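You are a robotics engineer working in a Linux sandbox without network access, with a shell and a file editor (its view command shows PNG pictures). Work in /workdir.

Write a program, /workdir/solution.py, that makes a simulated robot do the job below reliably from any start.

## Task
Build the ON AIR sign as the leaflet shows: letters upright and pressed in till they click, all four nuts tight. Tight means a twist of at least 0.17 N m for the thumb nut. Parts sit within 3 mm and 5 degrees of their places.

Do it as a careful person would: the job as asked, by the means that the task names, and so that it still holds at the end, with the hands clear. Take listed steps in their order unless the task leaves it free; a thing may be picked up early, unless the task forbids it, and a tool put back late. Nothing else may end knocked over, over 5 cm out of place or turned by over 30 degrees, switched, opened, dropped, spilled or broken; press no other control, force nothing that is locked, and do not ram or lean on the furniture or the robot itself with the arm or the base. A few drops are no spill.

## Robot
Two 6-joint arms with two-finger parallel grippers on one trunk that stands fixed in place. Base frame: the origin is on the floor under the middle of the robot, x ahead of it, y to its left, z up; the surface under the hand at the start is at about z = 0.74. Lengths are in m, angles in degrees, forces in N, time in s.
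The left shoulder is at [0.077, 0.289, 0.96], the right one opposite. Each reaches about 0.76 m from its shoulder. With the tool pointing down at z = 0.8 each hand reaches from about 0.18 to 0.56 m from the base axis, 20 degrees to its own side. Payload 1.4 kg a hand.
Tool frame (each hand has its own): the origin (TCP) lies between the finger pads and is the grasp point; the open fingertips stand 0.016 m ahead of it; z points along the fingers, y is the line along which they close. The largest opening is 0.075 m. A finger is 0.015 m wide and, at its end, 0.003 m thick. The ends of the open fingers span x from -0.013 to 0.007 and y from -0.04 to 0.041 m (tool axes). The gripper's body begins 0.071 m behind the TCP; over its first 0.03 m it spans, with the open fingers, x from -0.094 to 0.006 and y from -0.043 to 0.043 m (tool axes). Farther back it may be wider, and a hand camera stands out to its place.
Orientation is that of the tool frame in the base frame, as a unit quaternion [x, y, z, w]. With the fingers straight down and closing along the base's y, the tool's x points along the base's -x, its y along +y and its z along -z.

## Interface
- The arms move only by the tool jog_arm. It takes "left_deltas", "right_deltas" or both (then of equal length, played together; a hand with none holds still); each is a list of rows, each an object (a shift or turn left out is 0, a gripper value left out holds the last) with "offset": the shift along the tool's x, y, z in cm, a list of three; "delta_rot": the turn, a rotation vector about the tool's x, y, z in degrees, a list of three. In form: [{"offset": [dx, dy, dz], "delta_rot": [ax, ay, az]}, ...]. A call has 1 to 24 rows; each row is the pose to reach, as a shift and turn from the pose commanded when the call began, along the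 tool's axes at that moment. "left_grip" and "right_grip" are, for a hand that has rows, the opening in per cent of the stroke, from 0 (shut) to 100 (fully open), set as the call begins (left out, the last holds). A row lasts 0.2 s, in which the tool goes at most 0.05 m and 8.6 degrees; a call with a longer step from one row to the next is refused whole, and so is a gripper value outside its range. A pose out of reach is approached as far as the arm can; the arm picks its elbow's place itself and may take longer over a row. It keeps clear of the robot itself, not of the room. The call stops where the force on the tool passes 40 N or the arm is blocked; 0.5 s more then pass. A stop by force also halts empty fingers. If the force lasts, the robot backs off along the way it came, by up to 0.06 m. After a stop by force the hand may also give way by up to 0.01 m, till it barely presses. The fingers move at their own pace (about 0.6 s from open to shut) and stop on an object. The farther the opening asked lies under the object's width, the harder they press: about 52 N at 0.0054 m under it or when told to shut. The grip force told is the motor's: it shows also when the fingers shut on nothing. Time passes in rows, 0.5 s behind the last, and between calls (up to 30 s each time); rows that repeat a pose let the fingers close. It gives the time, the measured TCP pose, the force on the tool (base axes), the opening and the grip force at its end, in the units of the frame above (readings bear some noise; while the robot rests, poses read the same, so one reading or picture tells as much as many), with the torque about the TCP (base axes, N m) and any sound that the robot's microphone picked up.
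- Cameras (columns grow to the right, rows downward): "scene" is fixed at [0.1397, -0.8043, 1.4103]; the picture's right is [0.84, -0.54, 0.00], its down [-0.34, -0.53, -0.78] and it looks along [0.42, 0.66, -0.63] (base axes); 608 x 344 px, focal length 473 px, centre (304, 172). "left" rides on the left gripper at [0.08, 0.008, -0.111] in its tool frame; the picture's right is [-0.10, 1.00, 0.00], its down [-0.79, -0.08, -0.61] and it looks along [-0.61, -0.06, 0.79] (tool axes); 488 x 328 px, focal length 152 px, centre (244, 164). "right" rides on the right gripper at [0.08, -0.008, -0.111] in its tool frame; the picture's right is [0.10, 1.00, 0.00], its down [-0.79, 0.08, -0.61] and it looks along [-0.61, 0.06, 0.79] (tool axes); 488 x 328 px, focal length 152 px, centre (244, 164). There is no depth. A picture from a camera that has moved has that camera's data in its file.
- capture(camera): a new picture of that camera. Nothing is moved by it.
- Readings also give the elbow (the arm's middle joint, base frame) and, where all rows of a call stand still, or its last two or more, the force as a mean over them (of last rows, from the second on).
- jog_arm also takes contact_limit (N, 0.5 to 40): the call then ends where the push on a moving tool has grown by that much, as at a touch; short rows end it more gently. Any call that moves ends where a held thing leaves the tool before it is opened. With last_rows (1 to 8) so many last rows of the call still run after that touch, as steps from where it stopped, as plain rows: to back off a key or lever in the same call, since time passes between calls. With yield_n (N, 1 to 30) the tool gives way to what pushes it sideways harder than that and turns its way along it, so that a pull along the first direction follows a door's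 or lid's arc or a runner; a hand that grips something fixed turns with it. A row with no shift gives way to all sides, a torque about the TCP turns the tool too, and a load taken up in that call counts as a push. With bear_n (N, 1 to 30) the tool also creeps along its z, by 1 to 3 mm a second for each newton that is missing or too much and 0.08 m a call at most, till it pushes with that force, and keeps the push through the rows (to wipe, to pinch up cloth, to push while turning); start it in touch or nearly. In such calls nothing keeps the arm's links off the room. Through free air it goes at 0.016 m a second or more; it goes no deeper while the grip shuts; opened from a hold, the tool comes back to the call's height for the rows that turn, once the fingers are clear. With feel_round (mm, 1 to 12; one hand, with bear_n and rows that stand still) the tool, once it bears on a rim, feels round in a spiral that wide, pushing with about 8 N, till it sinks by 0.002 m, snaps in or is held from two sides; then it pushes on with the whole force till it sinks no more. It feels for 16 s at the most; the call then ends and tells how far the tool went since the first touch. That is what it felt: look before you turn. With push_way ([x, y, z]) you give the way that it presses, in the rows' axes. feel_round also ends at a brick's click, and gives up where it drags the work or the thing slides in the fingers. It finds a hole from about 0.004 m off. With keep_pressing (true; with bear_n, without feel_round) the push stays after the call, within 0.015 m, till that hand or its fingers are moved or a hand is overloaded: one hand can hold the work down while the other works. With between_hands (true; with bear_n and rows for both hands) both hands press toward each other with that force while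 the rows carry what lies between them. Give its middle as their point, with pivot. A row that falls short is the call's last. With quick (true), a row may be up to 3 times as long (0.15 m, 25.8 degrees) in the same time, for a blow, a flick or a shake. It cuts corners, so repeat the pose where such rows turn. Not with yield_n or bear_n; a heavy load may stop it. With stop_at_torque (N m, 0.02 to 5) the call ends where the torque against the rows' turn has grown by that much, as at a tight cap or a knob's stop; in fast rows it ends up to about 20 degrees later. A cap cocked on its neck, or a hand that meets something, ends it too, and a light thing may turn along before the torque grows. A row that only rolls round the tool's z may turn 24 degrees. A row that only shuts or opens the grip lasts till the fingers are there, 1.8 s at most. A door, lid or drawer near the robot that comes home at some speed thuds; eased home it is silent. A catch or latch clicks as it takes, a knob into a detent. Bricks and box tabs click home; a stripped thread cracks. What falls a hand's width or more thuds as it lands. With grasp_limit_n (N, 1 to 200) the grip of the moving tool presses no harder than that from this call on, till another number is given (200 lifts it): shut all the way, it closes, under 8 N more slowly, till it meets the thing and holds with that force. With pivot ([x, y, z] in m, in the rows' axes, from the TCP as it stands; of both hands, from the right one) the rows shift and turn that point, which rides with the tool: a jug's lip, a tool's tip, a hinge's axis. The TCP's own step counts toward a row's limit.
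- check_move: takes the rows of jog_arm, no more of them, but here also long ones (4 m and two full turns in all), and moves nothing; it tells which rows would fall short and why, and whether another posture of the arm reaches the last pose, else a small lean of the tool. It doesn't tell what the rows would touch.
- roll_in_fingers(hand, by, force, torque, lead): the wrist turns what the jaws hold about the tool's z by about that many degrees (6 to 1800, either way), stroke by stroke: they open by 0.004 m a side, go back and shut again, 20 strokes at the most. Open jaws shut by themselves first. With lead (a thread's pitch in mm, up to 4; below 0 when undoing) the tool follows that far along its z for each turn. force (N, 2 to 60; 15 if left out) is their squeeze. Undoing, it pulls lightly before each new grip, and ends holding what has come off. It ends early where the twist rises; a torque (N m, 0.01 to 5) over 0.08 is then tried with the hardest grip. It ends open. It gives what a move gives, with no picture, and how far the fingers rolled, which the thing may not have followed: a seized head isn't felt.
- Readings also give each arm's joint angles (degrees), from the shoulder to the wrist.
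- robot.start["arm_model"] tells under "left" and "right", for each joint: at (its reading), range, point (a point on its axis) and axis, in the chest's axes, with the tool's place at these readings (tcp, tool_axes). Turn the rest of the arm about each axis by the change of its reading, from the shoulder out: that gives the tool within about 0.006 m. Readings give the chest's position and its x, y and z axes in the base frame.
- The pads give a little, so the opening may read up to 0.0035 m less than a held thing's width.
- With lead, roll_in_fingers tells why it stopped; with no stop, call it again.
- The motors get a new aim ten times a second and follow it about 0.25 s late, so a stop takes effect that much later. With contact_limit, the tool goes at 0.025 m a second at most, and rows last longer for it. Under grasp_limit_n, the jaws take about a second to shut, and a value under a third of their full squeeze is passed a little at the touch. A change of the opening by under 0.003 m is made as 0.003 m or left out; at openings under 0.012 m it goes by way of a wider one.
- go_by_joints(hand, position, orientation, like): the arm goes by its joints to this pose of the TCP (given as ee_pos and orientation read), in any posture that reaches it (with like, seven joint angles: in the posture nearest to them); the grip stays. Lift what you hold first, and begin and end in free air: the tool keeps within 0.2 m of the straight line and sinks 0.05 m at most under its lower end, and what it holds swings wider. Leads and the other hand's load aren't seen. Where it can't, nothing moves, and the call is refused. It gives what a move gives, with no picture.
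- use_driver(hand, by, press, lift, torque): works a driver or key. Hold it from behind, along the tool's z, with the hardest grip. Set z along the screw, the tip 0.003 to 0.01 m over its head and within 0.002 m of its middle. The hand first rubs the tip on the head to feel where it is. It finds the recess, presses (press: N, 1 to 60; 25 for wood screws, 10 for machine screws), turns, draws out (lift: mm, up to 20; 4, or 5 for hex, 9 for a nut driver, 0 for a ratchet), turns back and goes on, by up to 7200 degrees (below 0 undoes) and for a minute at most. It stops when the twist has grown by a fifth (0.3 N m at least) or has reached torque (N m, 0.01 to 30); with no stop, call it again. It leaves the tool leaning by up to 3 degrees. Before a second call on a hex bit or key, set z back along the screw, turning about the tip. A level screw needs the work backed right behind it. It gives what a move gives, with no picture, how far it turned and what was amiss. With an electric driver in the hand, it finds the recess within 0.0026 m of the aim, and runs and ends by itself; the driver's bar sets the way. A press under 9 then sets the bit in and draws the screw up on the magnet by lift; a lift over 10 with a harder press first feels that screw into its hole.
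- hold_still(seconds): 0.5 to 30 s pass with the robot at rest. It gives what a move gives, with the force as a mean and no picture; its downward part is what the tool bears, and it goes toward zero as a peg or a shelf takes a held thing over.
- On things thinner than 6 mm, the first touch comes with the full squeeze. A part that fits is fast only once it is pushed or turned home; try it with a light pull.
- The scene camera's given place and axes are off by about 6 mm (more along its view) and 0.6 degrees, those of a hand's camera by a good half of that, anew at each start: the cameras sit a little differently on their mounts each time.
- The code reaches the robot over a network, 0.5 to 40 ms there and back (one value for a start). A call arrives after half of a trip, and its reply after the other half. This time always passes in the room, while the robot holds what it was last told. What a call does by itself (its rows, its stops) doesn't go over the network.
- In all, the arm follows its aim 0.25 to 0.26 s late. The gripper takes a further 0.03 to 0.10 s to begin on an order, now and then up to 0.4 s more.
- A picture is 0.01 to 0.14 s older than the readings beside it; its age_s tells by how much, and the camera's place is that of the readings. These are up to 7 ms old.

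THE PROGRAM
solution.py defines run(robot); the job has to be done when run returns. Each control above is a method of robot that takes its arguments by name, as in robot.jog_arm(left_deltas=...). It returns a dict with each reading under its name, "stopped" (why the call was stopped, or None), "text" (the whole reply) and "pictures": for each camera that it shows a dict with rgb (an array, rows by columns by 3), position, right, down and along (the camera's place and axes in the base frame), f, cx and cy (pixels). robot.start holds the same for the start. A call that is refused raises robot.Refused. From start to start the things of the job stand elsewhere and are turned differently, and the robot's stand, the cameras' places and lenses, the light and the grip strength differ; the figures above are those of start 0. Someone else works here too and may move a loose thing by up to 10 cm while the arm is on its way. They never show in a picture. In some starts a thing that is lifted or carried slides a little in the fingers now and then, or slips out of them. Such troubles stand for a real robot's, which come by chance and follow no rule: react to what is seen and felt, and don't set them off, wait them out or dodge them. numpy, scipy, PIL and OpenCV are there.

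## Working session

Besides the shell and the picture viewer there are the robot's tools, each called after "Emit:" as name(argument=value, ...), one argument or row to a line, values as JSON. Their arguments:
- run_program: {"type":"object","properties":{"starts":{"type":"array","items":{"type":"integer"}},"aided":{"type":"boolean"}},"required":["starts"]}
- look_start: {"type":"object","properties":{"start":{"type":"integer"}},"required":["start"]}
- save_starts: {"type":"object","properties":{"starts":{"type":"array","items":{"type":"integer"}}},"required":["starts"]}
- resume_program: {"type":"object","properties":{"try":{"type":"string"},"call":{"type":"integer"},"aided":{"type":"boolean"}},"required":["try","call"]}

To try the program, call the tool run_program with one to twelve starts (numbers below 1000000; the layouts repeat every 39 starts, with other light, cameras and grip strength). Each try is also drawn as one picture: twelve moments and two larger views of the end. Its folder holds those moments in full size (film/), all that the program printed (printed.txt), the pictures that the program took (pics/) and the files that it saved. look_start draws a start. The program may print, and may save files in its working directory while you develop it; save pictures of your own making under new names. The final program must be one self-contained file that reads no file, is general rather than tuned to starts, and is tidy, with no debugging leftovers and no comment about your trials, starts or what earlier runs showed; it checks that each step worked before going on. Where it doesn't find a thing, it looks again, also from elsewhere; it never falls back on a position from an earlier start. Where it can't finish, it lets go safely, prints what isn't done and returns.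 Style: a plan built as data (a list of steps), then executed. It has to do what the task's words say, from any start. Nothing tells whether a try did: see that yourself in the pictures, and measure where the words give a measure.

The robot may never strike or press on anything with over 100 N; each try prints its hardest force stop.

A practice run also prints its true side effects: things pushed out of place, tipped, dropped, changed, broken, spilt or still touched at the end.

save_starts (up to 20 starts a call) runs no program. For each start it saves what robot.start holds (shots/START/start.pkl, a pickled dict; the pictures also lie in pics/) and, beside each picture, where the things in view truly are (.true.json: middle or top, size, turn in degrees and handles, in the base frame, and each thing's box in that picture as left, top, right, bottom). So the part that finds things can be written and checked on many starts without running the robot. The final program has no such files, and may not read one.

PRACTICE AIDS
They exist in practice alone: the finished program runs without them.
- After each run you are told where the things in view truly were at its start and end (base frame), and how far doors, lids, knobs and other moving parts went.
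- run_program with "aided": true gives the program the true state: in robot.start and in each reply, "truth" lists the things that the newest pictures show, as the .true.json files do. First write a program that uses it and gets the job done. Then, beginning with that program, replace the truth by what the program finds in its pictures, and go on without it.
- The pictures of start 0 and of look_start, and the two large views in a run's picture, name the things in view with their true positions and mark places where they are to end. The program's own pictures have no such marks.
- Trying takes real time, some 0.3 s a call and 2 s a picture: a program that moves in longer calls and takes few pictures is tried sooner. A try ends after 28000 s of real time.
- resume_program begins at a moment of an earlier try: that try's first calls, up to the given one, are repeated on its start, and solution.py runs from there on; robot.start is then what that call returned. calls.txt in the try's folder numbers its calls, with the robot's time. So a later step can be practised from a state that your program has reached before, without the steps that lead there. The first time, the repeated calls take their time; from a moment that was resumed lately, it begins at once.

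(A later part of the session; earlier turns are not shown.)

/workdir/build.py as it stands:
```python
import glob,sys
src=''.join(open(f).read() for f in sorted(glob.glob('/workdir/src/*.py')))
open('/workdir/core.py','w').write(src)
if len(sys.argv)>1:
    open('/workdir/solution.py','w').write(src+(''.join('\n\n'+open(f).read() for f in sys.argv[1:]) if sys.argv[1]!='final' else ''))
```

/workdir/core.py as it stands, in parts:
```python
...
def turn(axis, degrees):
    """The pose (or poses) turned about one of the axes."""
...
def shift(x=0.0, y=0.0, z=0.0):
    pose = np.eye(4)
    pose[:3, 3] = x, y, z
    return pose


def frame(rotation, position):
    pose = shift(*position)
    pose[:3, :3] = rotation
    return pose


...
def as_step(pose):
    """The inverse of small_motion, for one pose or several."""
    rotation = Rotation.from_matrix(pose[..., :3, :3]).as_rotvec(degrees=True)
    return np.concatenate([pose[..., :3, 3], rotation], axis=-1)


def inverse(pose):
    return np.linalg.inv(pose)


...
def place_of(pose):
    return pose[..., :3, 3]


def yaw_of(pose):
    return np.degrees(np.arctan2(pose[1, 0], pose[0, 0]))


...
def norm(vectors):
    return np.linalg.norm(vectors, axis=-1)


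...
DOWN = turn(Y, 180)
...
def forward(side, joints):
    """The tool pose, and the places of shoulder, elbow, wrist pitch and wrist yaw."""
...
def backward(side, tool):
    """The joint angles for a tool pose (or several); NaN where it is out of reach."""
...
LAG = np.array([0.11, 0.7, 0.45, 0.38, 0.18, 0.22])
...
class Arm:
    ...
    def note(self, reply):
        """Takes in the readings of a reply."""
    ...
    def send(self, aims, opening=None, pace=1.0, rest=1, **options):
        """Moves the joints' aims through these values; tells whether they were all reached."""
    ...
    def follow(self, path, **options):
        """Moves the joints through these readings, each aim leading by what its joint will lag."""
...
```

```bash
cd /workdir && head -12 runs/010_start12/printed.txt | cut -c1-220; python3 - <<'E'
import pickle,numpy as np
np.set_printoptions(precision=2,suppress=True,linewidth=220)
L=pickle.load(open('runs/010_start12/log.pkl','rb'))
for tr in L[:1]:
    for start,last,before,lead,j,ld in tr[:22]:
        print('want',last-start,'err',j-last,'gap',ld)
E
```

```text
left True [298.2 500.4 786. ] F [-0.1  -0.14  1.04] gap [ 0.11  0.46  0.23 -0.17 -0.22 -0.12] tq [ 0.   -0.26 -0.08  0.09  0.05  0.02]
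left True [298.7 500.8 774.6] F [ 0.18 -0.12  0.85] gap [ 0.1   0.59  0.22 -0.13 -0.25 -0.12] tq [ 0.01 -0.28 -0.18 -0.01  0.02  0.06]
left True [298.5 500.7 762. ] F [ 0.13 -0.2   0.65] gap [ 0.11  0.56  0.09  0.03 -0.25 -0.12] tq [ 0.11 -0.15 -0.06  0.06 -0.04 -0.03]
left True [299.2 501.6 756.5] F [-0.32 -0.54  8.26] gap [ 0.16  1.45  0.56 -1.33 -0.25 -0.06] tq [ 0.02 -2.32 -0.94  0.41  0.12  0.06]
left True [298.9 501.4 755.2] F [-1.43 -1.75 13.84] gap [ 0.16  3.29  0.63 -3.25 -0.25 -0.06] tq [ 0.1  -3.66 -1.09  0.95  0.17  0.11]
left True [299.1 501.4 754.3] F [-1.42 -1.91 22.04] gap [ 0.13  4.88  1.22 -5.83 -0.26  0.02] tq [ 0.2  -6.01 -2.14  1.33  0.26  0.06]
left True [299.2 501.6 753.2] F [-1.15 -2.35 28.92] gap [ 0.06  6.25  2.04 -8.72 -0.47 -0.17] tq [ 0.31 -8.01 -3.    1.69  0.39  0.13]
_grip_force: 0.0
right_joint angles: [28.8, 12.5, 0.0, 80.4, 87.1, 89.6, 28.6]
right_elbow: [0.1281, -0.2629, 1.218]
left joints allow a turn about the tool's z of: [80.0, -160.0]
chest position: [-0.0002, -0.0005, 0.9599]
want [-53.22   2.01  21.68 -23.13   0.46 -52.88] err [-0.05 -0.16  0.58 -0.12  0.49 -0.05] gap [-0.06  0.86 -0.13 -0.26 -0.31 -0.17]
want [ 0.1   0.25  0.1  -0.39  0.27  0.13] err [ 0.12  0.25  0.42 -0.09 -0.07  0.21] gap [-0.01  0.45  0.03 -0.29  0.25  0.01]
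want [-0.54  0.58  0.36  0.29  0.03  0.55] err [ 0.02  0.08  0.54  0.09 -0.02 -0.13] gap [-0.13  0.62 -0.09  0.29  0.2   0.35]
want [-2.21 -0.49 -1.45  1.8   0.12 -0.88] err [-0.13  0.06  0.08  0.08  0.01 -0.43] gap [ 0.02 -0.76 -0.53  0.3   0.17  0.21]
want [-0.23 -0.08  0.   -0.08  0.39  0.3 ] err [-0.02 -0.33 -0.22 -0.36 -0.21  0.01] gap [-0.09 -0.37 -0.31 -0.02  0.39  0.21]
want [-2.71 -1.89 -0.17 -0.42  0.21  0.22] err [ 0.11 -0.24 -0.02 -0.24  0.02 -0.1 ] gap [-0.22 -0.46 -0.43 -0.14  0.16  0.32]
want [ 6.35 -3.34 -1.13  6.13  1.94  1.99] err [-0.18 -0.09  0.04  0.18 -0.15 -0.26] gap [ 0.29 -0.61 -0.49  0.2   0.33  0.48]
want [-0.15 -0.49  0.05  0.03 -0.37 -0.2 ] err [-0.2  -0.2   0.44  0.02  0.08 -0.04] gap [ 0.09 -0.5   0.01  0.36 -0.26 -0.18]
want [-0.07 -0.94 -0.1   0.1   0.04 -0.51] err [ 0.04  0.04 -0.21  0.24  0.01  0.11] gap [-0.15 -0.74 -0.24  0.14  0.17 -0.33]
want [ 1.78  2.67  0.96 -2.45  2.19 -1.5 ] err [-0.05  0.5   0.37 -0.36 -0.11  0.2 ] gap [ 0.16  0.2   0.08 -0.02  0.29 -0.42]
want [ 0.26 -0.32  0.27  0.   -0.37 -0.09] err [ 0.01  0.04  0.45 -0.35  0.16  0.14] gap [ 0.1  -0.74 -0.    0.33 -0.34 -0.36]
want [  6.62  38.66 -58.13  18.1   -4.64  79.2 ] err [-0.21 -0.07  0.35 -0.29 -0.   -0.16] gap [ 0.32  0.77 -0.8   0.67 -0.18  0.38]
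want [ 0.02  0.08 -0.29 -0.33  0.06 -0.14] err [-0.14  0.43 -0.47 -0.19 -0.11 -0.23] gap [ 0.25  0.27  0.02 -0.19  0.29  0.01]
want [ 0.24  0.76 -1.65  0.25  1.22 -0.3 ] err [-0.04 -0.28  0.99 -0.36 -0.11  0.17] gap [ 0.15  0.98 -1.44  0.74  0.29 -0.39]
want [-2.43  2.26  0.76  2.69 -1.04 -4.45] err [ 0.02  0.05  0.58 -0.07 -0.03  0.36] gap [-0.13  0.65 -0.13  0.45 -0.15 -0.58]
want [-0.03 -0.13  0.23  0.06 -0.49 -0.36] err [ 0.08  0.17  0.16  0.2   0.39 -0.01] gap [-0.19 -0.87  0.29  0.18 -0.57 -0.21]
want [ 0.88  0.68 -0.64  0.    0.45  0.47] err [-0.24 -0.79  1.24 -0.55  0.    0.1 ] gap [ 0.35  1.49 -1.69  0.73  0.18  0.12]
want [ 2.63  0.77 -0.28 -0.78  3.17 -6.75] err [-0.28 -0.23  0.02 -0.64 -0.43  0.29] gap [ 0.39  0.93 -0.47  0.26  0.61 -0.51]
want [-0.04  0.   -0.43  0.1  -0.2   0.26] err [-0.09  0.13  0.06  0.36  0.11  0.13] gap [-0.02  0.8  -0.51  0.02 -0.29  0.09]
want [-0.13  0.67  1.22  0.38 -0.88 -1.51] err [-0.1   0.04 -0.02  0.55  0.19  0.09] gap [-0.01  0.66  0.47 -0.17 -0.37 -0.31]
want [ 5.26 -0.33 -2.07  0.43 -0.57  2.56] err [ 0.   -0.09 -0.31  0.35 -0.13  0.06] gap [ 0.11 -0.61 -0.14  0.03 -0.05  0.16]
want [ 0.    0.   -0.21  0.14 -0.31  0.2 ] err [ 0.05 -0.22 -0.2   0.13  0.32 -0.16] gap [ 0.06 -0.39 -0.25  0.25 -0.5   0.38]
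```

```bash
cd /workdir && cat > e1.py <<'E'
import pickle,time
np.set_printoptions(precision=2,suppress=True,linewidth=200)
def run(robot):
    log=[]
    name='left'
    a=Arm(robot,name);s=a.side
    rng=np.random.default_rng(1)
    J=lambda r:np.delete(r[name+'_joint angles'],2)
    for P in [shift(.33,.42*s,.86)@DOWN, shift(.52,.36*s,.86)@turn(Z,70*s)@DOWN]:
        r=robot.go_by_joints(hand=name,position=list(place_of(P)),orientation=list(Rotation.from_matrix(P[:3,:3]).as_quat()))
        a.note(r);q=backward(s,P);a.lead=q-a.joints
        log.append((q,J(r),a.joints,r['time_s']))
        for k in range(22):
            q=q+rng.normal(0,1,6)*[.3,1,3][k%3]
            a.send([q],rest=1+2*(k%2));log.append((q,J(a.reply),a.joints,a.reply['time_s']))
            if k%4<2: a.note(robot.hold_still(seconds=1.5));a.lead=q-a.joints;log.append((q,J(a.reply),a.joints,a.reply['time_s']))
    pickle.dump(log,open('log.pkl','wb'))
E
python3 build.py e1.py
```

```text
(no output)
```

Emit:
run_program(
  starts=[12],
)

```text
start 12: the program ran to its end; ended at 102 s after 70 calls; force stops 0; side effects: none; picture: runs/011_start12/film.png
truly, at the start (base frame, m): sign case middle [0.371, -0.068, 0.768], turned 88.0 degrees; spacer sleeve middle [0.463, -0.325, 0.75], turned -172.0 degrees; spacer sleeve middle [0.307, -0.3, 0.75], turned -87.0 degrees; spacer sleeve middle [0.239, -0.229, 0.75], turned -99.0 degrees; spacer sleeve middle [0.438, -0.402, 0.75], turned 150.0 degrees; clear cover middle [0.515, -0.098, 0.802], turned -97.0 degrees; red letter tile middle [0.354, 0.322, 0.749], turned -82.0 degrees; orange letter tile middle [0.49, 0.29, 0.749], turned -71.0 degrees; yellow letter tile middle [0.577, 0.143, 0.749], turned -179.0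 degrees; green letter tile middle [0.271, 0.185, 0.749], turned -136.0 degrees; blue letter tile middle [0.398, 0.179, 0.749], turned -131.0 degrees; thumb nut middle [0.299, -0.412, 0.747], turned 66.0 degrees; thumb nut middle [0.227, -0.176, 0.747], turned 7.0 degrees; thumb nut middle [0.24, -0.276, 0.747], turned -127.0 degrees; thumb nut middle [0.357, -0.462, 0.747], turned -31.0 degrees; cover stand middle [0.515, -0.098, 0.752], turned -97.0 degrees
truly, at the end (base frame, m): sign case middle [0.371, -0.068, 0.768], turned 88.0 degrees; spacer sleeve middle [0.463, -0.325, 0.75], turned -172.0 degrees; spacer sleeve middle [0.307, -0.3, 0.75], turned -87.0 degrees; spacer sleeve middle [0.239, -0.229, 0.75], turned -99.0 degrees; spacer sleeve middle [0.438, -0.402, 0.75], turned 150.0 degrees; clear cover middle [0.515, -0.098, 0.802], turned -97.0 degrees; red letter tile middle [0.354, 0.322, 0.749], turned -82.0 degrees; orange letter tile middle [0.49, 0.29, 0.749], turned -71.0 degrees; yellow letter tile middle [0.577, 0.143, 0.749], turned -179.0 degrees; green letter tile middle [0.271, 0.185, 0.749], turned -136.0 degrees; blue letter tile middle [0.398, 0.179, 0.749], turned -131.0 degrees; thumb nut middle [0.299, -0.412, 0.747], turned 66.0 degrees; thumb nut middle [0.227, -0.176, 0.747], turned 7.0 degrees; thumb nut middle [0.24, -0.276, 0.747], turned -127.0 degrees; thumb nut middle [0.357, -0.462, 0.747], turned -31.0 degrees; parts bin middle [0.74, 0.48, 0.802], turned -90.0 degrees
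```

```bash
cd /workdir && python3 - <<'E'
import pickle,numpy as np
np.set_printoptions(precision=2,suppress=True,linewidth=220,formatter={'float':lambda x:'%5.2f'%x})
L=pickle.load(open('runs/011_start12/log.pkl','rb'))
p=L[0]
for e in L[:22]+L[34:52]:
    print('%5.1f'%e[3],'dcmd',e[0]-p[0],'dq',e[1]-p[1],'gap',e[0]-e[1],'ik-q',(e[2]-e[1])[1:4]);p=e
E
```

```text
  1.4 dcmd [ 0.00  0.00  0.00  0.00  0.00  0.00] dq [ 0.00  0.00  0.00  0.00  0.00  0.00] gap [-0.12  0.27  0.66 -0.23 -0.30 -0.12] ik-q [-0.02  0.02  0.07]
  2.3 dcmd [ 0.10  0.25  0.10 -0.39  0.27  0.13] dq [-0.10  0.00  0.30 -0.30  0.10  0.10] gap [ 0.09  0.51  0.46 -0.32 -0.13 -0.08] ik-q [ 0.03 -0.02  0.06]
  4.3 dcmd [ 0.00  0.00  0.00  0.00  0.00  0.00] dq [ 0.00  0.00  0.00  0.00  0.00 -0.10] gap [ 0.09  0.51  0.46 -0.32 -0.13  0.02] ik-q [ 0.11 -0.09  0.15]
  5.7 dcmd [-0.54  0.58  0.36  0.29  0.03  0.55] dq [-0.20  0.50  0.70  0.00  0.00  0.40] gap [-0.25  0.59  0.12 -0.02 -0.10  0.17] ik-q [-0.06  0.07 -0.05]
  7.7 dcmd [ 0.00  0.00  0.00  0.00  0.00  0.00] dq [ 0.00  0.00  0.00  0.00  0.00  0.00] gap [-0.25  0.59  0.12 -0.02 -0.10  0.17] ik-q [-0.06  0.07 -0.05]
  8.6 dcmd [-2.21 -0.49 -1.45  1.80  0.12 -0.88] dq [-2.30  0.00 -0.70  1.50  0.10 -0.70] gap [-0.16  0.11 -0.62  0.27 -0.08 -0.01] ik-q [-0.06 -0.00  0.03]
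 10.0 dcmd [-0.23 -0.08  0.00 -0.08  0.39  0.30] dq [-0.20  0.00 -0.10  0.00  0.20  0.20] gap [-0.19  0.03 -0.52  0.19  0.11  0.09] ik-q [-0.04 -0.05  0.02]
 10.9 dcmd [-2.71 -1.89 -0.17 -0.42  0.21  0.22] dq [-2.60 -1.10 -0.30 -0.20  0.20  0.00] gap [-0.30 -0.76 -0.40 -0.03  0.12  0.31] ik-q [-0.01  0.04  0.00]
 12.9 dcmd [ 0.00  0.00  0.00  0.00  0.00  0.00] dq [ 0.00  0.00  0.00  0.00  0.00  0.00] gap [-0.30 -0.76 -0.40 -0.03  0.12  0.31] ik-q [-0.01  0.01 -0.02]
 14.3 dcmd [ 6.35 -3.34 -1.13  6.13  1.94  1.99] dq [ 5.80 -3.70 -0.70  5.50  1.70  1.90] gap [ 0.25 -0.40 -0.83  0.60  0.36  0.40] ik-q [-0.04  0.04 -0.07]
 16.3 dcmd [ 0.00  0.00  0.00  0.00  0.00  0.00] dq [ 0.00  0.00  0.00  0.00  0.00  0.00] gap [ 0.25 -0.40 -0.83  0.60  0.36  0.40] ik-q [-0.01 -0.02 -0.04]
 17.2 dcmd [-0.15 -0.49  0.05  0.03 -0.37 -0.20] dq [ 0.00  0.00 -0.50  0.60  0.00  0.00] gap [ 0.10 -0.89 -0.28  0.03 -0.01  0.19] ik-q [-0.05  0.03 -0.11]
 18.6 dcmd [-0.07 -0.94 -0.10  0.10  0.04 -0.51] dq [-0.30 -1.30 -0.10 -0.10 -0.10 -0.40] gap [ 0.32 -0.54 -0.28  0.23  0.13  0.09] ik-q [-0.02  0.03  0.01]
 19.5 dcmd [ 1.78  2.67  0.96 -2.45  2.19 -1.50] dq [ 1.80  1.50  0.30 -2.00  1.90 -1.10] gap [ 0.31  0.64  0.39 -0.23  0.42 -0.32] ik-q [ 0.05 -0.03  0.03]
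 21.6 dcmd [ 0.00  0.00  0.00  0.00  0.00  0.00] dq [ 0.00  0.00  0.10  0.00  0.00  0.00] gap [ 0.31  0.64  0.29 -0.23  0.42 -0.32] ik-q [ 0.03 -0.09 -0.00]
 22.9 dcmd [ 0.26 -0.32  0.27 -0.01 -0.37 -0.09] dq [ 0.30  0.00  0.40 -0.10  0.00 -0.20] gap [ 0.27  0.32  0.16 -0.14  0.05 -0.21] ik-q [-0.01 -0.08 -0.02]
 24.9 dcmd [ 0.00  0.00  0.00  0.00  0.00  0.00] dq [ 0.00  0.00  0.00  0.00  0.00  0.00] gap [ 0.27  0.32  0.16 -0.14  0.05 -0.21] ik-q [-0.01 -0.05 -0.04]
 25.9 dcmd [ 0.05  0.27 -0.98 -1.11  0.20 -0.47] dq [ 0.10  0.10 -0.20 -1.20  0.00 -0.40] gap [ 0.22  0.49 -0.62 -0.04  0.25 -0.28] ik-q [-0.01  0.02 -0.02]
 27.2 dcmd [ 0.71  2.28 -4.95  0.76  3.67 -0.89] dq [ 0.60  1.90 -4.60  0.10  3.50 -0.90] gap [ 0.33  0.87 -0.97  0.62  0.42 -0.27] ik-q [ 0.10 -0.08  0.03]
 28.1 dcmd [-0.24  0.23  0.08  0.27 -0.10 -0.44] dq [ 0.00  0.50 -0.40  0.60  0.00 -0.60] gap [ 0.09  0.59 -0.49  0.29  0.32 -0.12] ik-q [-0.04  0.06 -0.10]
 30.2 dcmd [ 0.00  0.00  0.00  0.00  0.00  0.00] dq [-0.10  0.00  0.00 -0.10  0.00 -0.10] gap [ 0.19  0.59 -0.49  0.39  0.32 -0.02] ik-q [ 0.00  0.02 -0.02]
 31.5 dcmd [-0.11 -0.45  0.78  0.19 -1.63 -1.20] dq [ 0.00  0.00  0.10  0.20 -1.10 -1.10] gap [ 0.08  0.15  0.18  0.38 -0.21 -0.11] ik-q [-0.03  0.12 -0.05]
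 51.2 dcmd [ 7.16 -0.26 -8.29  3.61  4.82 -4.87] dq [ 7.40  0.20 -7.60  3.80  4.30 -4.90] gap [-0.17 -0.31 -0.51  0.20  0.31 -0.08] ik-q [-0.01 -0.03 -0.01]
 52.4 dcmd [-1.27 36.54 -42.28 13.47 -11.41 86.74] dq [-1.20 35.70 -41.80 13.30 -10.60 86.20] gap [-0.24  0.52 -0.98  0.36 -0.50  0.46] ik-q [-0.00  0.05  0.03]
 53.4 dcmd [-0.12  0.08 -0.05 -0.25 -0.10 -0.29] dq [-0.10  0.00 -0.50  0.00  0.00  0.00] gap [-0.26  0.61 -0.54  0.11 -0.60  0.17] ik-q [ 0.12 -0.14  0.13]
 55.4 dcmd [ 0.00  0.00  0.00  0.00  0.00  0.00] dq [ 0.00  0.00  0.00  0.00  0.00  0.00] gap [-0.26  0.61 -0.54  0.11 -0.60  0.17] ik-q [-0.05  0.17 -0.16]
 56.7 dcmd [ 0.01 -1.12 -1.09  1.46 -0.05 -0.05] dq [ 0.00 -0.10 -1.30  1.60 -0.20  0.10] gap [-0.26 -0.42 -0.33 -0.03 -0.45  0.02] ik-q [ 0.06 -0.20  0.07]
 58.8 dcmd [ 0.00  0.00  0.00  0.00  0.00  0.00] dq [ 0.00  0.00 -0.10  0.00  0.00  0.00] gap [-0.26 -0.42 -0.23 -0.03 -0.45  0.02] ik-q [ 0.10 -0.20  0.13]
 59.7 dcmd [ 1.53 -1.26 -0.69  1.28  0.85 -3.48] dq [ 0.90 -0.70 -0.30  0.90  0.10 -3.40] gap [ 0.38 -0.98 -0.62  0.34  0.30 -0.06] ik-q [ 0.06 -0.18  0.07]
 61.0 dcmd [ 0.25 -0.18 -0.32 -0.27 -0.12  0.49] dq [ 0.40 -0.20 -1.50  0.40  0.00  0.10] gap [ 0.23 -0.96  0.57 -0.33  0.18  0.33] ik-q [ 0.01 -0.08  0.08]
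 62.0 dcmd [-1.18  0.16 -2.14 -0.00  0.90 -0.24] dq [-0.60 -0.30 -2.80  0.20  0.80 -0.10] gap [-0.35 -0.50  1.23 -0.53  0.28  0.19] ik-q [ 0.06 -0.04 -0.00]
 64.0 dcmd [ 0.00  0.00  0.00  0.00  0.00  0.00] dq [ 0.00  0.00  0.00  0.00  0.00  0.00] gap [-0.35 -0.50  1.23 -0.53  0.28  0.19] ik-q [ 0.05 -0.03 -0.01]
 65.5 dcmd [-1.89  0.69  2.10  1.99  5.92  0.63] dq [-2.00  0.30  2.40  1.60  5.70  0.70] gap [-0.24 -0.10  0.93 -0.14  0.50  0.12] ik-q [-0.03  0.17 -0.07]
 67.6 dcmd [ 0.00  0.00  0.00  0.00  0.00  0.00] dq [-0.10  0.10  0.00  0.00  0.00  0.00] gap [-0.14 -0.20  0.93 -0.14  0.50  0.12] ik-q [-0.16  0.25 -0.11]
 68.5 dcmd [-0.18 -0.04 -0.02  0.03 -0.01  0.05] dq [-0.10 -0.10  0.00  0.10  0.00  0.00] gap [-0.21 -0.14  0.91 -0.21  0.49  0.17] ik-q [-0.17  0.40 -0.27]
 69.8 dcmd [-1.67  0.83 -0.57 -1.17  0.64  1.32] dq [-1.80  0.20  0.10 -1.00  0.60  1.00] gap [-0.09  0.49  0.23 -0.38  0.53  0.49] ik-q [ 0.05 -0.02 -0.01]
 71.1 dcmd [ 1.48  0.48 -2.80  8.61  2.64 -3.42] dq [ 1.20  0.70 -2.50  7.00  2.80 -2.60] gap [ 0.19  0.27 -0.06  1.23  0.37 -0.33] ik-q [ 0.02 -0.05  0.02]
 73.1 dcmd [ 0.00  0.00  0.00  0.00  0.00  0.00] dq [ 0.10  0.00  0.00  0.00  0.00 -0.10] gap [ 0.09  0.27 -0.06  1.23  0.37 -0.23] ik-q [ 0.01 -0.05  0.04]
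 74.5 dcmd [-0.23  0.03 -0.47  0.05 -0.14  0.37] dq [-0.20 -0.10 -0.30 -0.10  0.00  0.10] gap [ 0.06  0.40 -0.23  1.39  0.23  0.04] ik-q [ 0.25 -0.38  0.25]
 76.5 dcmd [ 0.00  0.00  0.00  0.00  0.00  0.00] dq [ 0.00  0.00  0.00  0.00  0.00  0.00] gap [ 0.06  0.40 -0.23  1.39  0.23  0.04] ik-q [ 0.01  0.05 -0.08]
```

```bash
cd /workdir && cat > e1.py <<'E'
import pickle,time
np.set_printoptions(precision=2,suppress=True,linewidth=200)
def run(robot):
    log=[]
    name='left'
    a=Arm(robot,name);s=a.side
    rng=np.random.default_rng(1)
    J=lambda r:np.delete(r[name+'_joint angles'],2)
    def go(q,tag,rest=1):
        a.send([q],rest=rest);log.append((q,J(a.reply),a.joints,a.reply['time_s'],tag,a.reply[name+'_ee_pos'],a.reply[name+'_elbow']))
    for P in [shift(.52,.36*s,.86)@turn(Z,70*s)@DOWN]:
        r=robot.go_by_joints(hand=name,position=list(place_of(P)),orientation=list(Rotation.from_matrix(P[:3,:3]).as_quat()))
        a.note(r);q=backward(s,P);a.lead=q-a.joints
        for k in range(3): go(q,'zero')
        for k in range(3):
            q=q+rng.normal(0,1,6)*3;go(q,'big')
            for k in range(3): go(q,'zero')
        for j in (1,2,3):
            for d in (1,-1):
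                for k in range(9):
                    q=q+np.eye(6)[j]*.25*d;go(q,'j%d'%j,0)
    pickle.dump(log,open('log.pkl','wb'))
E
python3 build.py e1.py
```

```text
(no output)
```

Emit:
run_program(
  starts=[12],
)

```text
start 12: the program ran to its end; ended at 56 s after 70 calls; force stops 0; side effects: none; picture: runs/012_start12/film.png
truly, at the start (base frame, m): sign case middle [0.371, -0.068, 0.768], turned 88.0 degrees; spacer sleeve middle [0.463, -0.325, 0.75], turned -172.0 degrees; spacer sleeve middle [0.307, -0.3, 0.75], turned -87.0 degrees; spacer sleeve middle [0.239, -0.229, 0.75], turned -99.0 degrees; spacer sleeve middle [0.438, -0.402, 0.75], turned 150.0 degrees; clear cover middle [0.515, -0.098, 0.802], turned -97.0 degrees; red letter tile middle [0.354, 0.322, 0.749], turned -82.0 degrees; orange letter tile middle [0.49, 0.29, 0.749], turned -71.0 degrees; yellow letter tile middle [0.577, 0.143, 0.749], turned -179.0 degrees; green letter tile middle [0.271, 0.185, 0.749], turned -136.0 degrees; blue letter tile middle [0.398, 0.179, 0.749], turned -131.0 degrees; thumb nut middle [0.299, -0.412, 0.747], turned 66.0 degrees; thumb nut middle [0.227, -0.176, 0.747], turned 7.0 degrees; thumb nut middle [0.24, -0.276, 0.747], turned -127.0 degrees; thumb nut middle [0.357, -0.462, 0.747], turned -31.0 degrees; cover stand middle [0.515, -0.098, 0.752], turned -97.0 degrees
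truly, at the end (base frame, m): sign case middle [0.371, -0.068, 0.768], turned 88.0 degrees; spacer sleeve middle [0.463, -0.325, 0.75], turned -172.0 degrees; spacer sleeve middle [0.307, -0.3, 0.75], turned -87.0 degrees; spacer sleeve middle [0.239, -0.229, 0.75], turned -99.0 degrees; spacer sleeve middle [0.438, -0.402, 0.75], turned 150.0 degrees; clear cover middle [0.515, -0.098, 0.802], turned -97.0 degrees; red letter tile middle [0.354, 0.322, 0.749], turned -82.0 degrees; orange letter tile middle [0.49, 0.29, 0.749], turned -71.0 degrees; yellow letter tile middle [0.577, 0.143, 0.749], turned -179.0 degrees; green letter tile middle [0.271, 0.185, 0.749], turned -136.0 degrees; blue letter tile middle [0.398, 0.179, 0.749], turned -131.0 degrees; thumb nut middle [0.299, -0.412, 0.747], turned 66.0 degrees; thumb nut middle [0.227, -0.176, 0.747], turned 7.0 degrees; thumb nut middle [0.24, -0.276, 0.747], turned -127.0 degrees; thumb nut middle [0.357, -0.462, 0.747], turned -31.0 degrees; parts bin middle [0.74, 0.48, 0.802], turned -90.0 degrees
```

```bash
cd /workdir && python3 - <<'E'
import pickle,numpy as np
np.set_printoptions(precision=2,suppress=True,linewidth=220,formatter={'float':lambda x:'%4.1f'%x})
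L=pickle.load(open('runs/012_start12/log.pkl','rb'))
p=L[0]
for e in L:
    print(e[4],'dq',e[1]-p[1],'gap',e[0]-e[1],(np.array(e[5])-p[5])*1000);p=e
E
```

```text
zero dq [ 0.0  0.0  0.0  0.0  0.0  0.0] gap [ 0.3  0.5  0.1  0.1 -0.1  0.5] [ 0.0  0.0  0.0]
zero dq [ 0.0  0.0  0.0  0.0  0.0  0.0] gap [ 0.3  0.5  0.1  0.1 -0.1  0.5] [ 0.0  0.0  0.0]
zero dq [ 0.0  0.0  0.0  0.0  0.0  0.0] gap [ 0.3  0.5  0.1  0.1 -0.1  0.5] [ 0.0  0.0  0.0]
big dq [ 1.1  2.7  0.8 -3.6  2.5  1.5] gap [ 0.2  0.3  0.3 -0.2  0.1  0.3] [ 7.1 -0.1 -26.6]
zero dq [ 0.0  0.0  0.0  0.0  0.0  0.0] gap [ 0.2  0.3  0.3 -0.2  0.1  0.3] [-0.1 -0.1 -0.2]
zero dq [ 0.0  0.0  0.1  0.0  0.0  0.0] gap [ 0.2  0.3  0.2 -0.2  0.1  0.3] [-0.1 -0.1 -0.1]
zero dq [ 0.0  0.0  0.0  0.0  0.0  0.0] gap [ 0.2  0.3  0.2 -0.2  0.1  0.3] [ 0.0  0.0  0.0]
big dq [-1.3  0.8  2.1  0.0  0.0  1.3] gap [-0.1  1.2 -0.8  0.6  0.2  0.6] [-12.7  7.2 -15.4]
zero dq [ 0.0  0.1  0.1  0.0  0.0  0.0] gap [-0.1  1.1 -0.9  0.6  0.2  0.6] [-0.1  0.0 -0.1]
zero dq [ 0.0  0.0  0.0  0.0  0.0  0.0] gap [-0.1  1.1 -0.9  0.6  0.2  0.6] [ 0.0  0.1  0.0]
zero dq [ 0.0  0.0  0.0  0.0  0.0  0.0] gap [-0.1  1.1 -0.9  0.6  0.2  0.6] [-0.1  0.0 -0.1]
big dq [-2.3 -0.2 -1.1  1.9  0.2 -0.3] gap [-0.0  0.8 -1.2  0.5  0.1  0.1] [-5.5 18.4  6.1]
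zero dq [ 0.0  0.0  0.0  0.0  0.0  0.0] gap [-0.0  0.8 -1.2  0.5  0.1  0.1] [ 0.1  0.1  0.1]
zero dq [ 0.0  0.0  0.0  0.0  0.0  0.0] gap [-0.0  0.8 -1.2  0.5  0.1  0.1] [ 0.0  0.0  0.0]
zero dq [ 0.0  0.0  0.0  0.0  0.0  0.0] gap [-0.0  0.8 -1.2  0.5  0.1  0.1] [ 0.1  0.0  0.0]
j1 dq [ 0.0  0.1 -0.1 -0.2  0.0  0.0] gap [-0.0  1.0 -1.1  0.7  0.1  0.1] [ 0.9  0.2 -0.1]
j1 dq [ 0.1  0.2 -0.3  0.2  0.0  0.0] gap [-0.1  1.0 -0.8  0.5  0.1  0.1] [-0.1 -0.6 -0.3]
j1 dq [ 0.0  0.9 -1.2  1.0  0.1  0.0] gap [-0.1  0.4  0.4 -0.5  0.0  0.1] [-0.5  0.1 -2.4]
j1 dq [ 0.1  0.1  0.1 -0.3 -0.1  0.0] gap [-0.2  0.5  0.3 -0.2  0.1  0.1] [ 0.6 -0.7 -0.8]
j1 dq [-0.1  0.1  0.9 -0.5  0.1  0.0] gap [-0.1  0.7 -0.6  0.3  0.0  0.1] [-2.7  0.1 -4.1]
j1 dq [ 0.0  0.0  0.1  0.0  0.0  0.0] gap [-0.1  0.9 -0.7  0.3  0.0  0.1] [-0.4 -0.4 -0.3]
j1 dq [ 0.1  0.5 -0.4  0.2  0.0  0.0] gap [-0.2  0.7 -0.3  0.1  0.0  0.1] [ 0.6 -0.4 -2.6]
j1 dq [-0.1  0.0  0.0 -0.2  0.0  0.0] gap [-0.1  0.9 -0.3  0.3  0.0  0.1] [ 0.2  1.1 -0.4]
j1 dq [-0.1  0.5 -0.3  0.5  0.0  0.0] gap [-0.0  0.7 -0.0 -0.2  0.0  0.1] [-1.5  0.0 -2.1]
j1 dq [ 0.0  0.1 -0.5  0.3  0.0  0.0] gap [-0.0  0.3  0.5 -0.5  0.0  0.1] [ 0.5  0.0  1.1]
j1 dq [ 0.0  0.0  0.3 -0.5  0.0  0.0] gap [-0.0  0.1  0.2  0.0  0.0  0.1] [ 0.5  0.2 -1.4]
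j1 dq [ 0.0  0.0 -0.6  0.6  0.0  0.0] gap [-0.0 -0.2  0.8 -0.6  0.0  0.1] [ 0.6  0.1  2.9]
j1 dq [ 0.0 -0.1 -0.1  0.0  0.0  0.0] gap [-0.0 -0.3  0.9 -0.6  0.0  0.1] [ 0.1  0.0  0.3]
j1 dq [ 0.1  0.0  0.5 -0.7  0.0  0.0] gap [-0.1 -0.6  0.4  0.1  0.0  0.1] [ 1.4 -0.4 -1.9]
j1 dq [ 0.0  0.0  0.2  0.1  0.0  0.0] gap [-0.1 -0.8  0.2  0.0  0.0  0.1] [-1.7  0.1 -0.8]
j1 dq [ 0.0 -0.1 -0.5  0.6  0.0  0.0] gap [-0.1 -1.0  0.7 -0.6  0.0  0.1] [ 0.1 -0.1  2.8]
j1 dq [-0.1  0.0 -0.1 -0.2 -0.1  0.0] gap [-0.0 -1.2  0.8 -0.4  0.1  0.1] [ 1.4  0.7  0.2]
j1 dq [ 0.0 -0.6  0.7 -0.4  0.0  0.0] gap [-0.0 -0.9  0.1  0.0  0.1  0.1] [-0.3 -0.2  2.2]
j2 dq [ 0.1  0.0  0.1  0.0  0.1  0.0] gap [-0.1 -0.9  0.2  0.0  0.0  0.1] [-0.4 -0.3 -0.3]
j2 dq [-0.1 -0.2  0.9 -0.4  0.0  0.0] gap [-0.0 -0.7 -0.4  0.4  0.0  0.1] [-2.4 -0.2 -2.0]
j2 dq [ 0.0 -0.1  0.1  0.1  0.0  0.0] gap [-0.0 -0.6 -0.3  0.3  0.0  0.1] [-0.2 -0.3  0.1]
j2 dq [ 0.0  0.0 -0.6  0.5  0.0  0.0] gap [-0.0 -0.6  0.6 -0.2  0.0  0.1] [ 0.1  0.8  2.8]
j2 dq [ 0.0  0.0  0.7 -0.1  0.0  0.0] gap [-0.0 -0.6  0.1 -0.1  0.0  0.1] [-2.4 -1.3 -2.3]
j2 dq [ 0.0  0.0  0.1 -0.1  0.0  0.0] gap [-0.0 -0.6  0.3  0.0  0.0  0.1] [-0.2  0.4 -0.9]
j2 dq [ 0.0  0.0  0.1  0.2  0.0  0.0] gap [-0.0 -0.6  0.4 -0.2  0.0  0.1] [-1.3 -0.6 -0.2]
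j2 dq [ 0.0  0.0  0.5  0.0  0.0  0.0] gap [-0.0 -0.6  0.2 -0.2  0.0  0.1] [-2.2 -0.5 -1.8]
j2 dq [ 0.0  0.0  0.0 -0.1  0.0  0.0] gap [-0.0 -0.6  0.4 -0.1  0.0  0.1] [ 0.3  0.4  0.4]
j2 dq [ 0.0  0.0  0.1  0.0  0.0  0.0] gap [-0.0 -0.6  0.1 -0.1  0.0  0.1] [-0.5 -0.6 -0.7]
j2 dq [ 0.1 -0.1 -0.4  0.3  0.0  0.0] gap [-0.1 -0.5  0.2 -0.4  0.0  0.1] [ 1.2  0.0  2.3]
j2 dq [-0.1  0.0 -0.7  0.2  0.0  0.0] gap [-0.0 -0.5  0.7 -0.6  0.0  0.1] [ 2.5  1.1  2.9]
j2 dq [ 0.0  0.0  0.0 -0.3  0.0  0.0] gap [-0.0 -0.5  0.4 -0.3  0.0  0.1] [ 1.1  0.1 -0.6]
j2 dq [ 0.1  0.0  0.1  0.0  0.0  0.0] gap [-0.1 -0.5  0.1 -0.3  0.0  0.1] [-0.4 -0.4 -0.1]
j2 dq [-0.1  0.0 -0.1  0.0  0.0  0.0] gap [-0.0 -0.5 -0.1 -0.3  0.0  0.1] [ 0.1  0.4  0.4]
j2 dq [ 0.0 -0.1 -0.6 -0.1 -0.1  0.0] gap [-0.0 -0.4  0.3 -0.2  0.1  0.1] [ 3.5  1.0  2.3]
j2 dq [ 0.0  0.0 -0.4  0.0  0.1  0.0] gap [-0.0 -0.4  0.4 -0.2  0.0  0.1] [ 1.9  0.5  2.2]
j2 dq [ 0.1  0.0  0.0  0.2  0.0  0.0] gap [-0.1 -0.4  0.2 -0.4  0.0  0.1] [-0.5 -0.3  0.3]
j3 dq [-0.1  0.0 -0.1 -0.1  0.0  0.0] gap [-0.0 -0.4  0.3 -0.0  0.0  0.1] [ 0.5  0.3  0.1]
j3 dq [ 0.0  0.0  0.1  0.2  0.0  0.0] gap [-0.0 -0.4  0.2  0.0  0.0  0.1] [-1.2 -0.1 -0.3]
j3 dq [ 0.0  0.0 -0.1  0.0  0.0  0.0] gap [-0.0 -0.4  0.3  0.3  0.0  0.1] [ 0.2 -0.1  0.2]
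j3 dq [ 0.1  0.0 -0.1  0.7  0.1  0.0] gap [-0.1 -0.4  0.4 -0.2 -0.1  0.1] [-2.1 -1.3  0.9]
j3 dq [-0.1  0.0  0.0  0.1 -0.1  0.0] gap [-0.0 -0.4  0.4 -0.0  0.0  0.1] [ 0.1  0.5  0.3]
j3 dq [ 0.0  0.0  0.2 -0.1  0.0  0.0] gap [-0.0 -0.4  0.2  0.3  0.0  0.1] [-1.3 -0.3 -1.5]
j3 dq [ 0.0  0.0  0.2  0.2  0.0  0.0] gap [-0.0 -0.4 -0.0  0.4  0.0  0.1] [-1.3 -0.4  0.0]
j3 dq [ 0.0  0.0  0.0  0.6  0.0  0.0] gap [-0.0 -0.4 -0.0  0.0  0.0  0.1] [-2.5 -0.7  0.6]
j3 dq [ 0.0  0.0  0.0  0.4  0.0  0.0] gap [-0.0 -0.4 -0.0 -0.1  0.0  0.1] [-1.5 -0.3  0.3]
j3 dq [ 0.0  0.0 -0.4 -0.2  0.0  0.0] gap [-0.0 -0.4  0.4 -0.2  0.0  0.1] [ 2.3  0.7  1.1]
j3 dq [ 0.1  0.0  0.1  0.0  0.0  0.0] gap [-0.1 -0.4  0.3 -0.4  0.0  0.1] [-0.2 -0.2 -0.2]
j3 dq [-0.1  0.0  0.1 -0.5  0.0  0.0] gap [-0.0 -0.4  0.2 -0.2  0.0  0.1] [ 1.5  0.4 -0.7]
j3 dq [ 0.2  0.0 -0.4 -0.3  0.0  0.0] gap [-0.2 -0.4  0.6 -0.1  0.0  0.1] [ 3.5  0.1  1.2]
j3 dq [-0.1  0.0  0.2  0.0  0.0  0.0] gap [-0.1 -0.4  0.4 -0.4  0.0  0.1] [-1.5  0.3 -0.8]
j3 dq [ 0.1  0.0  0.3 -0.8  0.0  0.0] gap [-0.2 -0.4  0.1  0.2  0.0  0.1] [ 2.2 -0.6 -1.9]
j3 dq [-0.1  0.0  0.1  0.0  0.0  0.0] gap [-0.1 -0.4 -0.0 -0.1  0.0  0.1] [-0.6  1.0 -0.2]
j3 dq [ 0.0  0.0  0.0 -0.2  0.0  0.0] gap [-0.1 -0.4 -0.0 -0.1  0.0  0.1] [ 0.8  0.3  0.1]
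j3 dq [-0.1  0.0 -0.1  0.0  0.0  0.0] gap [-0.0 -0.4  0.1 -0.4  0.0  0.1] [ 0.5  0.2  0.2]
```

```bash
cd /workdir && cat > e1.py <<'E'
import pickle,time
np.set_printoptions(precision=2,suppress=True,linewidth=200)
def run(robot):
    name='left'
    a=Arm(robot,name);s=a.side
    P=shift(.40,.30,.86)@DOWN
    r=robot.go_by_joints(hand=name,position=list(place_of(P)),orientation=list(Rotation.from_matrix(P[:3,:3]).as_quat()))
    def step(o,d): return robot.jog_arm(left_deltas=[{'offset':list(o),'delta_rot':list(d)}])
    for ax,k in ((1,1),(0,0),(2,2)):
        e=np.eye(3)[ax];step(e*1.0,[0,0,0])
        print('shift',ax,np.array([step(e*.02,[0,0,0])['left_ee_pos'][k] for i in range(22)]).__mul__(1000).round(1).tolist())
    step([0,0,0],[0,0,2])
    print('roll',[step([0,0,0],[0,0,.06])['left_joint angles'][6] for i in range(25)])
    step([0,0,0],[2,0,0])
    print('yaw',[step([0,0,0],[.06,0,0])['left_joint angles'][5] for i in range(25)])
E
python3 build.py e1.py
```

```text
(no output)
```

Emit:
run_program(
  starts=[12],
)

```text
start 12: the program ran to its end; ended at 91 s after 122 calls; force stops 0; side effects: none; picture: runs/013_start12/film.png
truly, at the start (base frame, m): sign case middle [0.371, -0.068, 0.768], turned 88.0 degrees; spacer sleeve middle [0.463, -0.325, 0.75], turned -172.0 degrees; spacer sleeve middle [0.307, -0.3, 0.75], turned -87.0 degrees; spacer sleeve middle [0.239, -0.229, 0.75], turned -99.0 degrees; spacer sleeve middle [0.438, -0.402, 0.75], turned 150.0 degrees; clear cover middle [0.515, -0.098, 0.802], turned -97.0 degrees; red letter tile middle [0.354, 0.322, 0.749], turned -82.0 degrees; orange letter tile middle [0.49, 0.29, 0.749], turned -71.0 degrees; yellow letter tile middle [0.577, 0.143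, 0.749], turned -179.0 degrees; green letter tile middle [0.271, 0.185, 0.749], turned -136.0 degrees; blue letter tile middle [0.398, 0.179, 0.749], turned -131.0 degrees; thumb nut middle [0.299, -0.412, 0.747], turned 66.0 degrees; thumb nut middle [0.227, -0.176, 0.747], turned 7.0 degrees; thumb nut middle [0.24, -0.276, 0.747], turned -127.0 degrees; thumb nut middle [0.357, -0.462, 0.747], turned -31.0 degrees; cover stand middle [0.515, -0.098, 0.752], turned -97.0 degrees
truly, at the end (base frame, m): sign case middle [0.371, -0.068, 0.768], turned 88.0 degrees; spacer sleeve middle [0.463, -0.325, 0.75], turned -172.0 degrees; spacer sleeve middle [0.307, -0.3, 0.75], turned -87.0 degrees; spacer sleeve middle [0.239, -0.229, 0.75], turned -99.0 degrees; spacer sleeve middle [0.438, -0.402, 0.75], turned 150.0 degrees; clear cover middle [0.515, -0.098, 0.802], turned -97.0 degrees; red letter tile middle [0.354, 0.322, 0.749], turned -82.0 degrees; orange letter tile middle [0.49, 0.29, 0.749], turned -71.0 degrees; yellow letter tile middle [0.577, 0.143, 0.749], turned -179.0 degrees; green letter tile middle [0.271, 0.185, 0.749], turned -136.0 degrees; blue letter tile middle [0.398, 0.179, 0.749], turned -131.0 degrees; thumb nut middle [0.299, -0.412, 0.747], turned 66.0 degrees; thumb nut middle [0.227, -0.176, 0.747], turned 7.0 degrees; thumb nut middle [0.24, -0.276, 0.747], turned -127.0 degrees; thumb nut middle [0.357, -0.462, 0.747], turned -31.0 degrees; cover stand middle [0.515, -0.098, 0.752], turned -97.0 degrees
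shift 1 [308.3, 309.0, 309.0, 309.0, 310.1, 310.1, 310.1, 310.1, 310.1, 310.7, 310.7, 310.7, 310.7, 310.8, 311.4, 312.3, 312.1, 312.1, 312.2, 312.2, 312.8, 312.8]
shift 0 [389.8, 389.8, 389.6, 389.5, 389.4, 389.6, 388.5, 388.5, 387.4, 387.2, 387.2, 387.2, 387.2, 387.1, 387.1, 387.1, 386.3, 386.2, 386.2, 386.0, 385.9, 385.3]
shift 2 [851.1, 850.9, 851.0, 851.0, 851.0, 850.9, 850.3, 850.4, 850.2, 850.2, 850.2, 850.3, 849.6, 849.6, 849.6, 849.4, 849.3, 849.3, 849.3, 849.3, 848.8, 848.8]
roll [-3.7, -3.7, -3.7, -3.7, -3.9, -3.8, -3.9, -4.0, -4.0, -4.0, -4.0, -4.0, -4.0, -4.0, -4.5, -4.5, -4.5, -4.5, -4.5, -4.5, -4.5, -4.6, -4.6, -5.1, -5.1]
yaw [88.4, 88.4, 88.4, 88.4, 88.4, 88.4, 87.8, 87.8, 87.8, 87.8, 87.7, 87.7, 87.7, 87.7, 87.5, 87.5, 87.5, 87.5, 87.5, 87.0, 87.0, 87.0, 87.0, 87.0, 87.0]
```

```bash
cd /workdir && cat > e1.py <<'E'
import pickle,time
np.set_printoptions(precision=2,suppress=True,linewidth=200)
def run(robot):
    name='left'
    a=Arm(robot,name);s=a.side
    P=shift(.40,.30,.86)@DOWN
    def sync(): robot.go_by_joints(hand=name,position=list(place_of(P)),orientation=list(Rotation.from_matrix(P[:3,:3]).as_quat()))
    def step(o,d): return robot.jog_arm(left_deltas=[{'offset':list(o),'delta_rot':list(d)}])
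    def jumps(x,v,th): d=np.diff(v);return [(round(float(x[i+1]),2),round(float(d[i]),2)) for i in np.where(abs(d)>th)[0]]
    for st in (5.02,5.42):
        sync();step([0,st/10,0],[0,0,0])
        v=np.array([step([0,.01,0],[0,0,0])['left_ee_pos'][1] for i in range(40)])*1000
        print('y',jumps(st+.1*np.arange(1,41),v,.25))
    for st in (2.,2.25):
        sync();step([0,0,0],[0,0,st])
        v=np.array([yaw_of(frame(Rotation.from_quat(step([0,0,0],[0,0,.05])['left_orientation']).as_matrix(),(0,0,0))@DOWN) for i in range(45)])
        print('roll',jumps(st+.05*np.arange(1,46),v,.15))
E
python3 build.py e1.py
```

```text
(no output)
```

Emit:
run_program(
  starts=[12],
)

```text
start 12: the program ran to its end; ended at 132 s after 178 calls; force stops 0; side effects: none; picture: runs/014_start12/film.png
truly, at the start (base frame, m): sign case middle [0.371, -0.068, 0.768], turned 88.0 degrees; spacer sleeve middle [0.463, -0.325, 0.75], turned -172.0 degrees; spacer sleeve middle [0.307, -0.3, 0.75], turned -87.0 degrees; spacer sleeve middle [0.239, -0.229, 0.75], turned -99.0 degrees; spacer sleeve middle [0.438, -0.402, 0.75], turned 150.0 degrees; clear cover middle [0.515, -0.098, 0.802], turned -97.0 degrees; red letter tile middle [0.354, 0.322, 0.749], turned -82.0 degrees; orange letter tile middle [0.49, 0.29, 0.749], turned -71.0 degrees; yellow letter tile middle [0.577, 0.143, 0.749], turned -179.0 degrees; green letter tile middle [0.271, 0.185, 0.749], turned -136.0 degrees; blue letter tile middle [0.398, 0.179, 0.749], turned -131.0 degrees; thumb nut middle [0.299, -0.412, 0.747], turned 66.0 degrees; thumb nut middle [0.227, -0.176, 0.747], turned 7.0 degrees; thumb nut middle [0.24, -0.276, 0.747], turned -127.0 degrees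; thumb nut middle [0.357, -0.462, 0.747], turned -31.0 degrees; cover stand middle [0.515, -0.098, 0.752], turned -97.0 degrees
truly, at the end (base frame, m): sign case middle [0.371, -0.068, 0.768], turned 88.0 degrees; spacer sleeve middle [0.463, -0.325, 0.75], turned -172.0 degrees; spacer sleeve middle [0.307, -0.3, 0.75], turned -87.0 degrees; spacer sleeve middle [0.239, -0.229, 0.75], turned -99.0 degrees; spacer sleeve middle [0.438, -0.402, 0.75], turned 150.0 degrees; clear cover middle [0.515, -0.098, 0.802], turned -97.0 degrees; red letter tile middle [0.354, 0.322, 0.749], turned -82.0 degrees; orange letter tile middle [0.49, 0.29, 0.749], turned -71.0 degrees; yellow letter tile middle [0.577, 0.143, 0.749], turned -179.0 degrees; green letter tile middle [0.271, 0.185, 0.749], turned -136.0 degrees; blue letter tile middle [0.398, 0.179, 0.749], turned -131.0 degrees; thumb nut middle [0.299, -0.412, 0.747], turned 66.0 degrees; thumb nut middle [0.227, -0.176, 0.747], turned 7.0 degrees; thumb nut middle [0.24, -0.276, 0.747], turned -127.0 degrees; thumb nut middle [0.357, -0.462, 0.747], turned -31.0 degrees; cover stand middle [0.515, -0.098, 0.752], turned -97.0 degrees
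y [(5.32, 0.7), (6.32, 0.4), (6.92, 0.4), (7.12, 0.4), (7.92, 0.6), (8.22, 0.3), (8.92, 1.7)]
y [(7.42, 0.3), (8.02, 1.4), (9.32, 0.7)]
roll [(2.5, -0.46), (3.0, -0.46), (3.55, -0.46), (4.1, -0.58)]
roll [(2.6, -0.46), (2.8, -0.23), (3.55, -0.69), (4.15, -0.46)]
```

```bash
cd /workdir
cat > e1.py <<'E'
import pickle,time
np.set_printoptions(precision=1,suppress=True,linewidth=200)
def run(robot):
    a=Arm(robot,'left');s=a.side;rng=np.random.default_rng(0);R={}
    for k in range(30):
        P=shift(rng.uniform(.35,.52),rng.uniform(.25,.35),.87)@turn(Z,rng.uniform(50,90))@DOWN
        q=backward(s,P);a.lag=LAG.copy();a.follow([backward(s,shift(0,0,.04)@P),q],rest=0);m='ABC'[k%3];E=[]
        for i in range(7):
            T=forward(s,a.joints)[0];e=place_of(P)-place_of(T);E.append([norm(e[:2])*1000,abs(e[2])*1000,norm(as_step(inverse(T)@P)[3:])])
            if i==6:break
            if m=='A': a.follow([q],rest=0)
            if m=='B': a.send([a.joints+a.lead+(q-a.joints)],rest=0)
            if m=='C':
                d=q-a.joints;want=np.where(abs(d)>[.03,.15,.2,.15,.1,.15],np.sign(d)*LAG*.6+d,a.lead*.5);a.send([a.joints+np.where(want*d>0,np.sign(d)*np.maximum(abs(want),a.lead*np.sign(d)+abs(d)),want)],rest=0)
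        R.setdefault(m,[]).append(E)
    for m,E in R.items():
        E=np.array(E);print(m,'rms lat',np.sqrt((E[...,0]**2).mean(0)),'z',np.sqrt((E[...,1]**2).mean(0)),'rot',np.sqrt((E[...,2]**2).mean(0)),'P(lat<.5)',(E[:,1:,0]<.5).mean().round(2),'best',E[...,0].min(1))
E
python3 build.py e1.py
```

```text
(no output)
```

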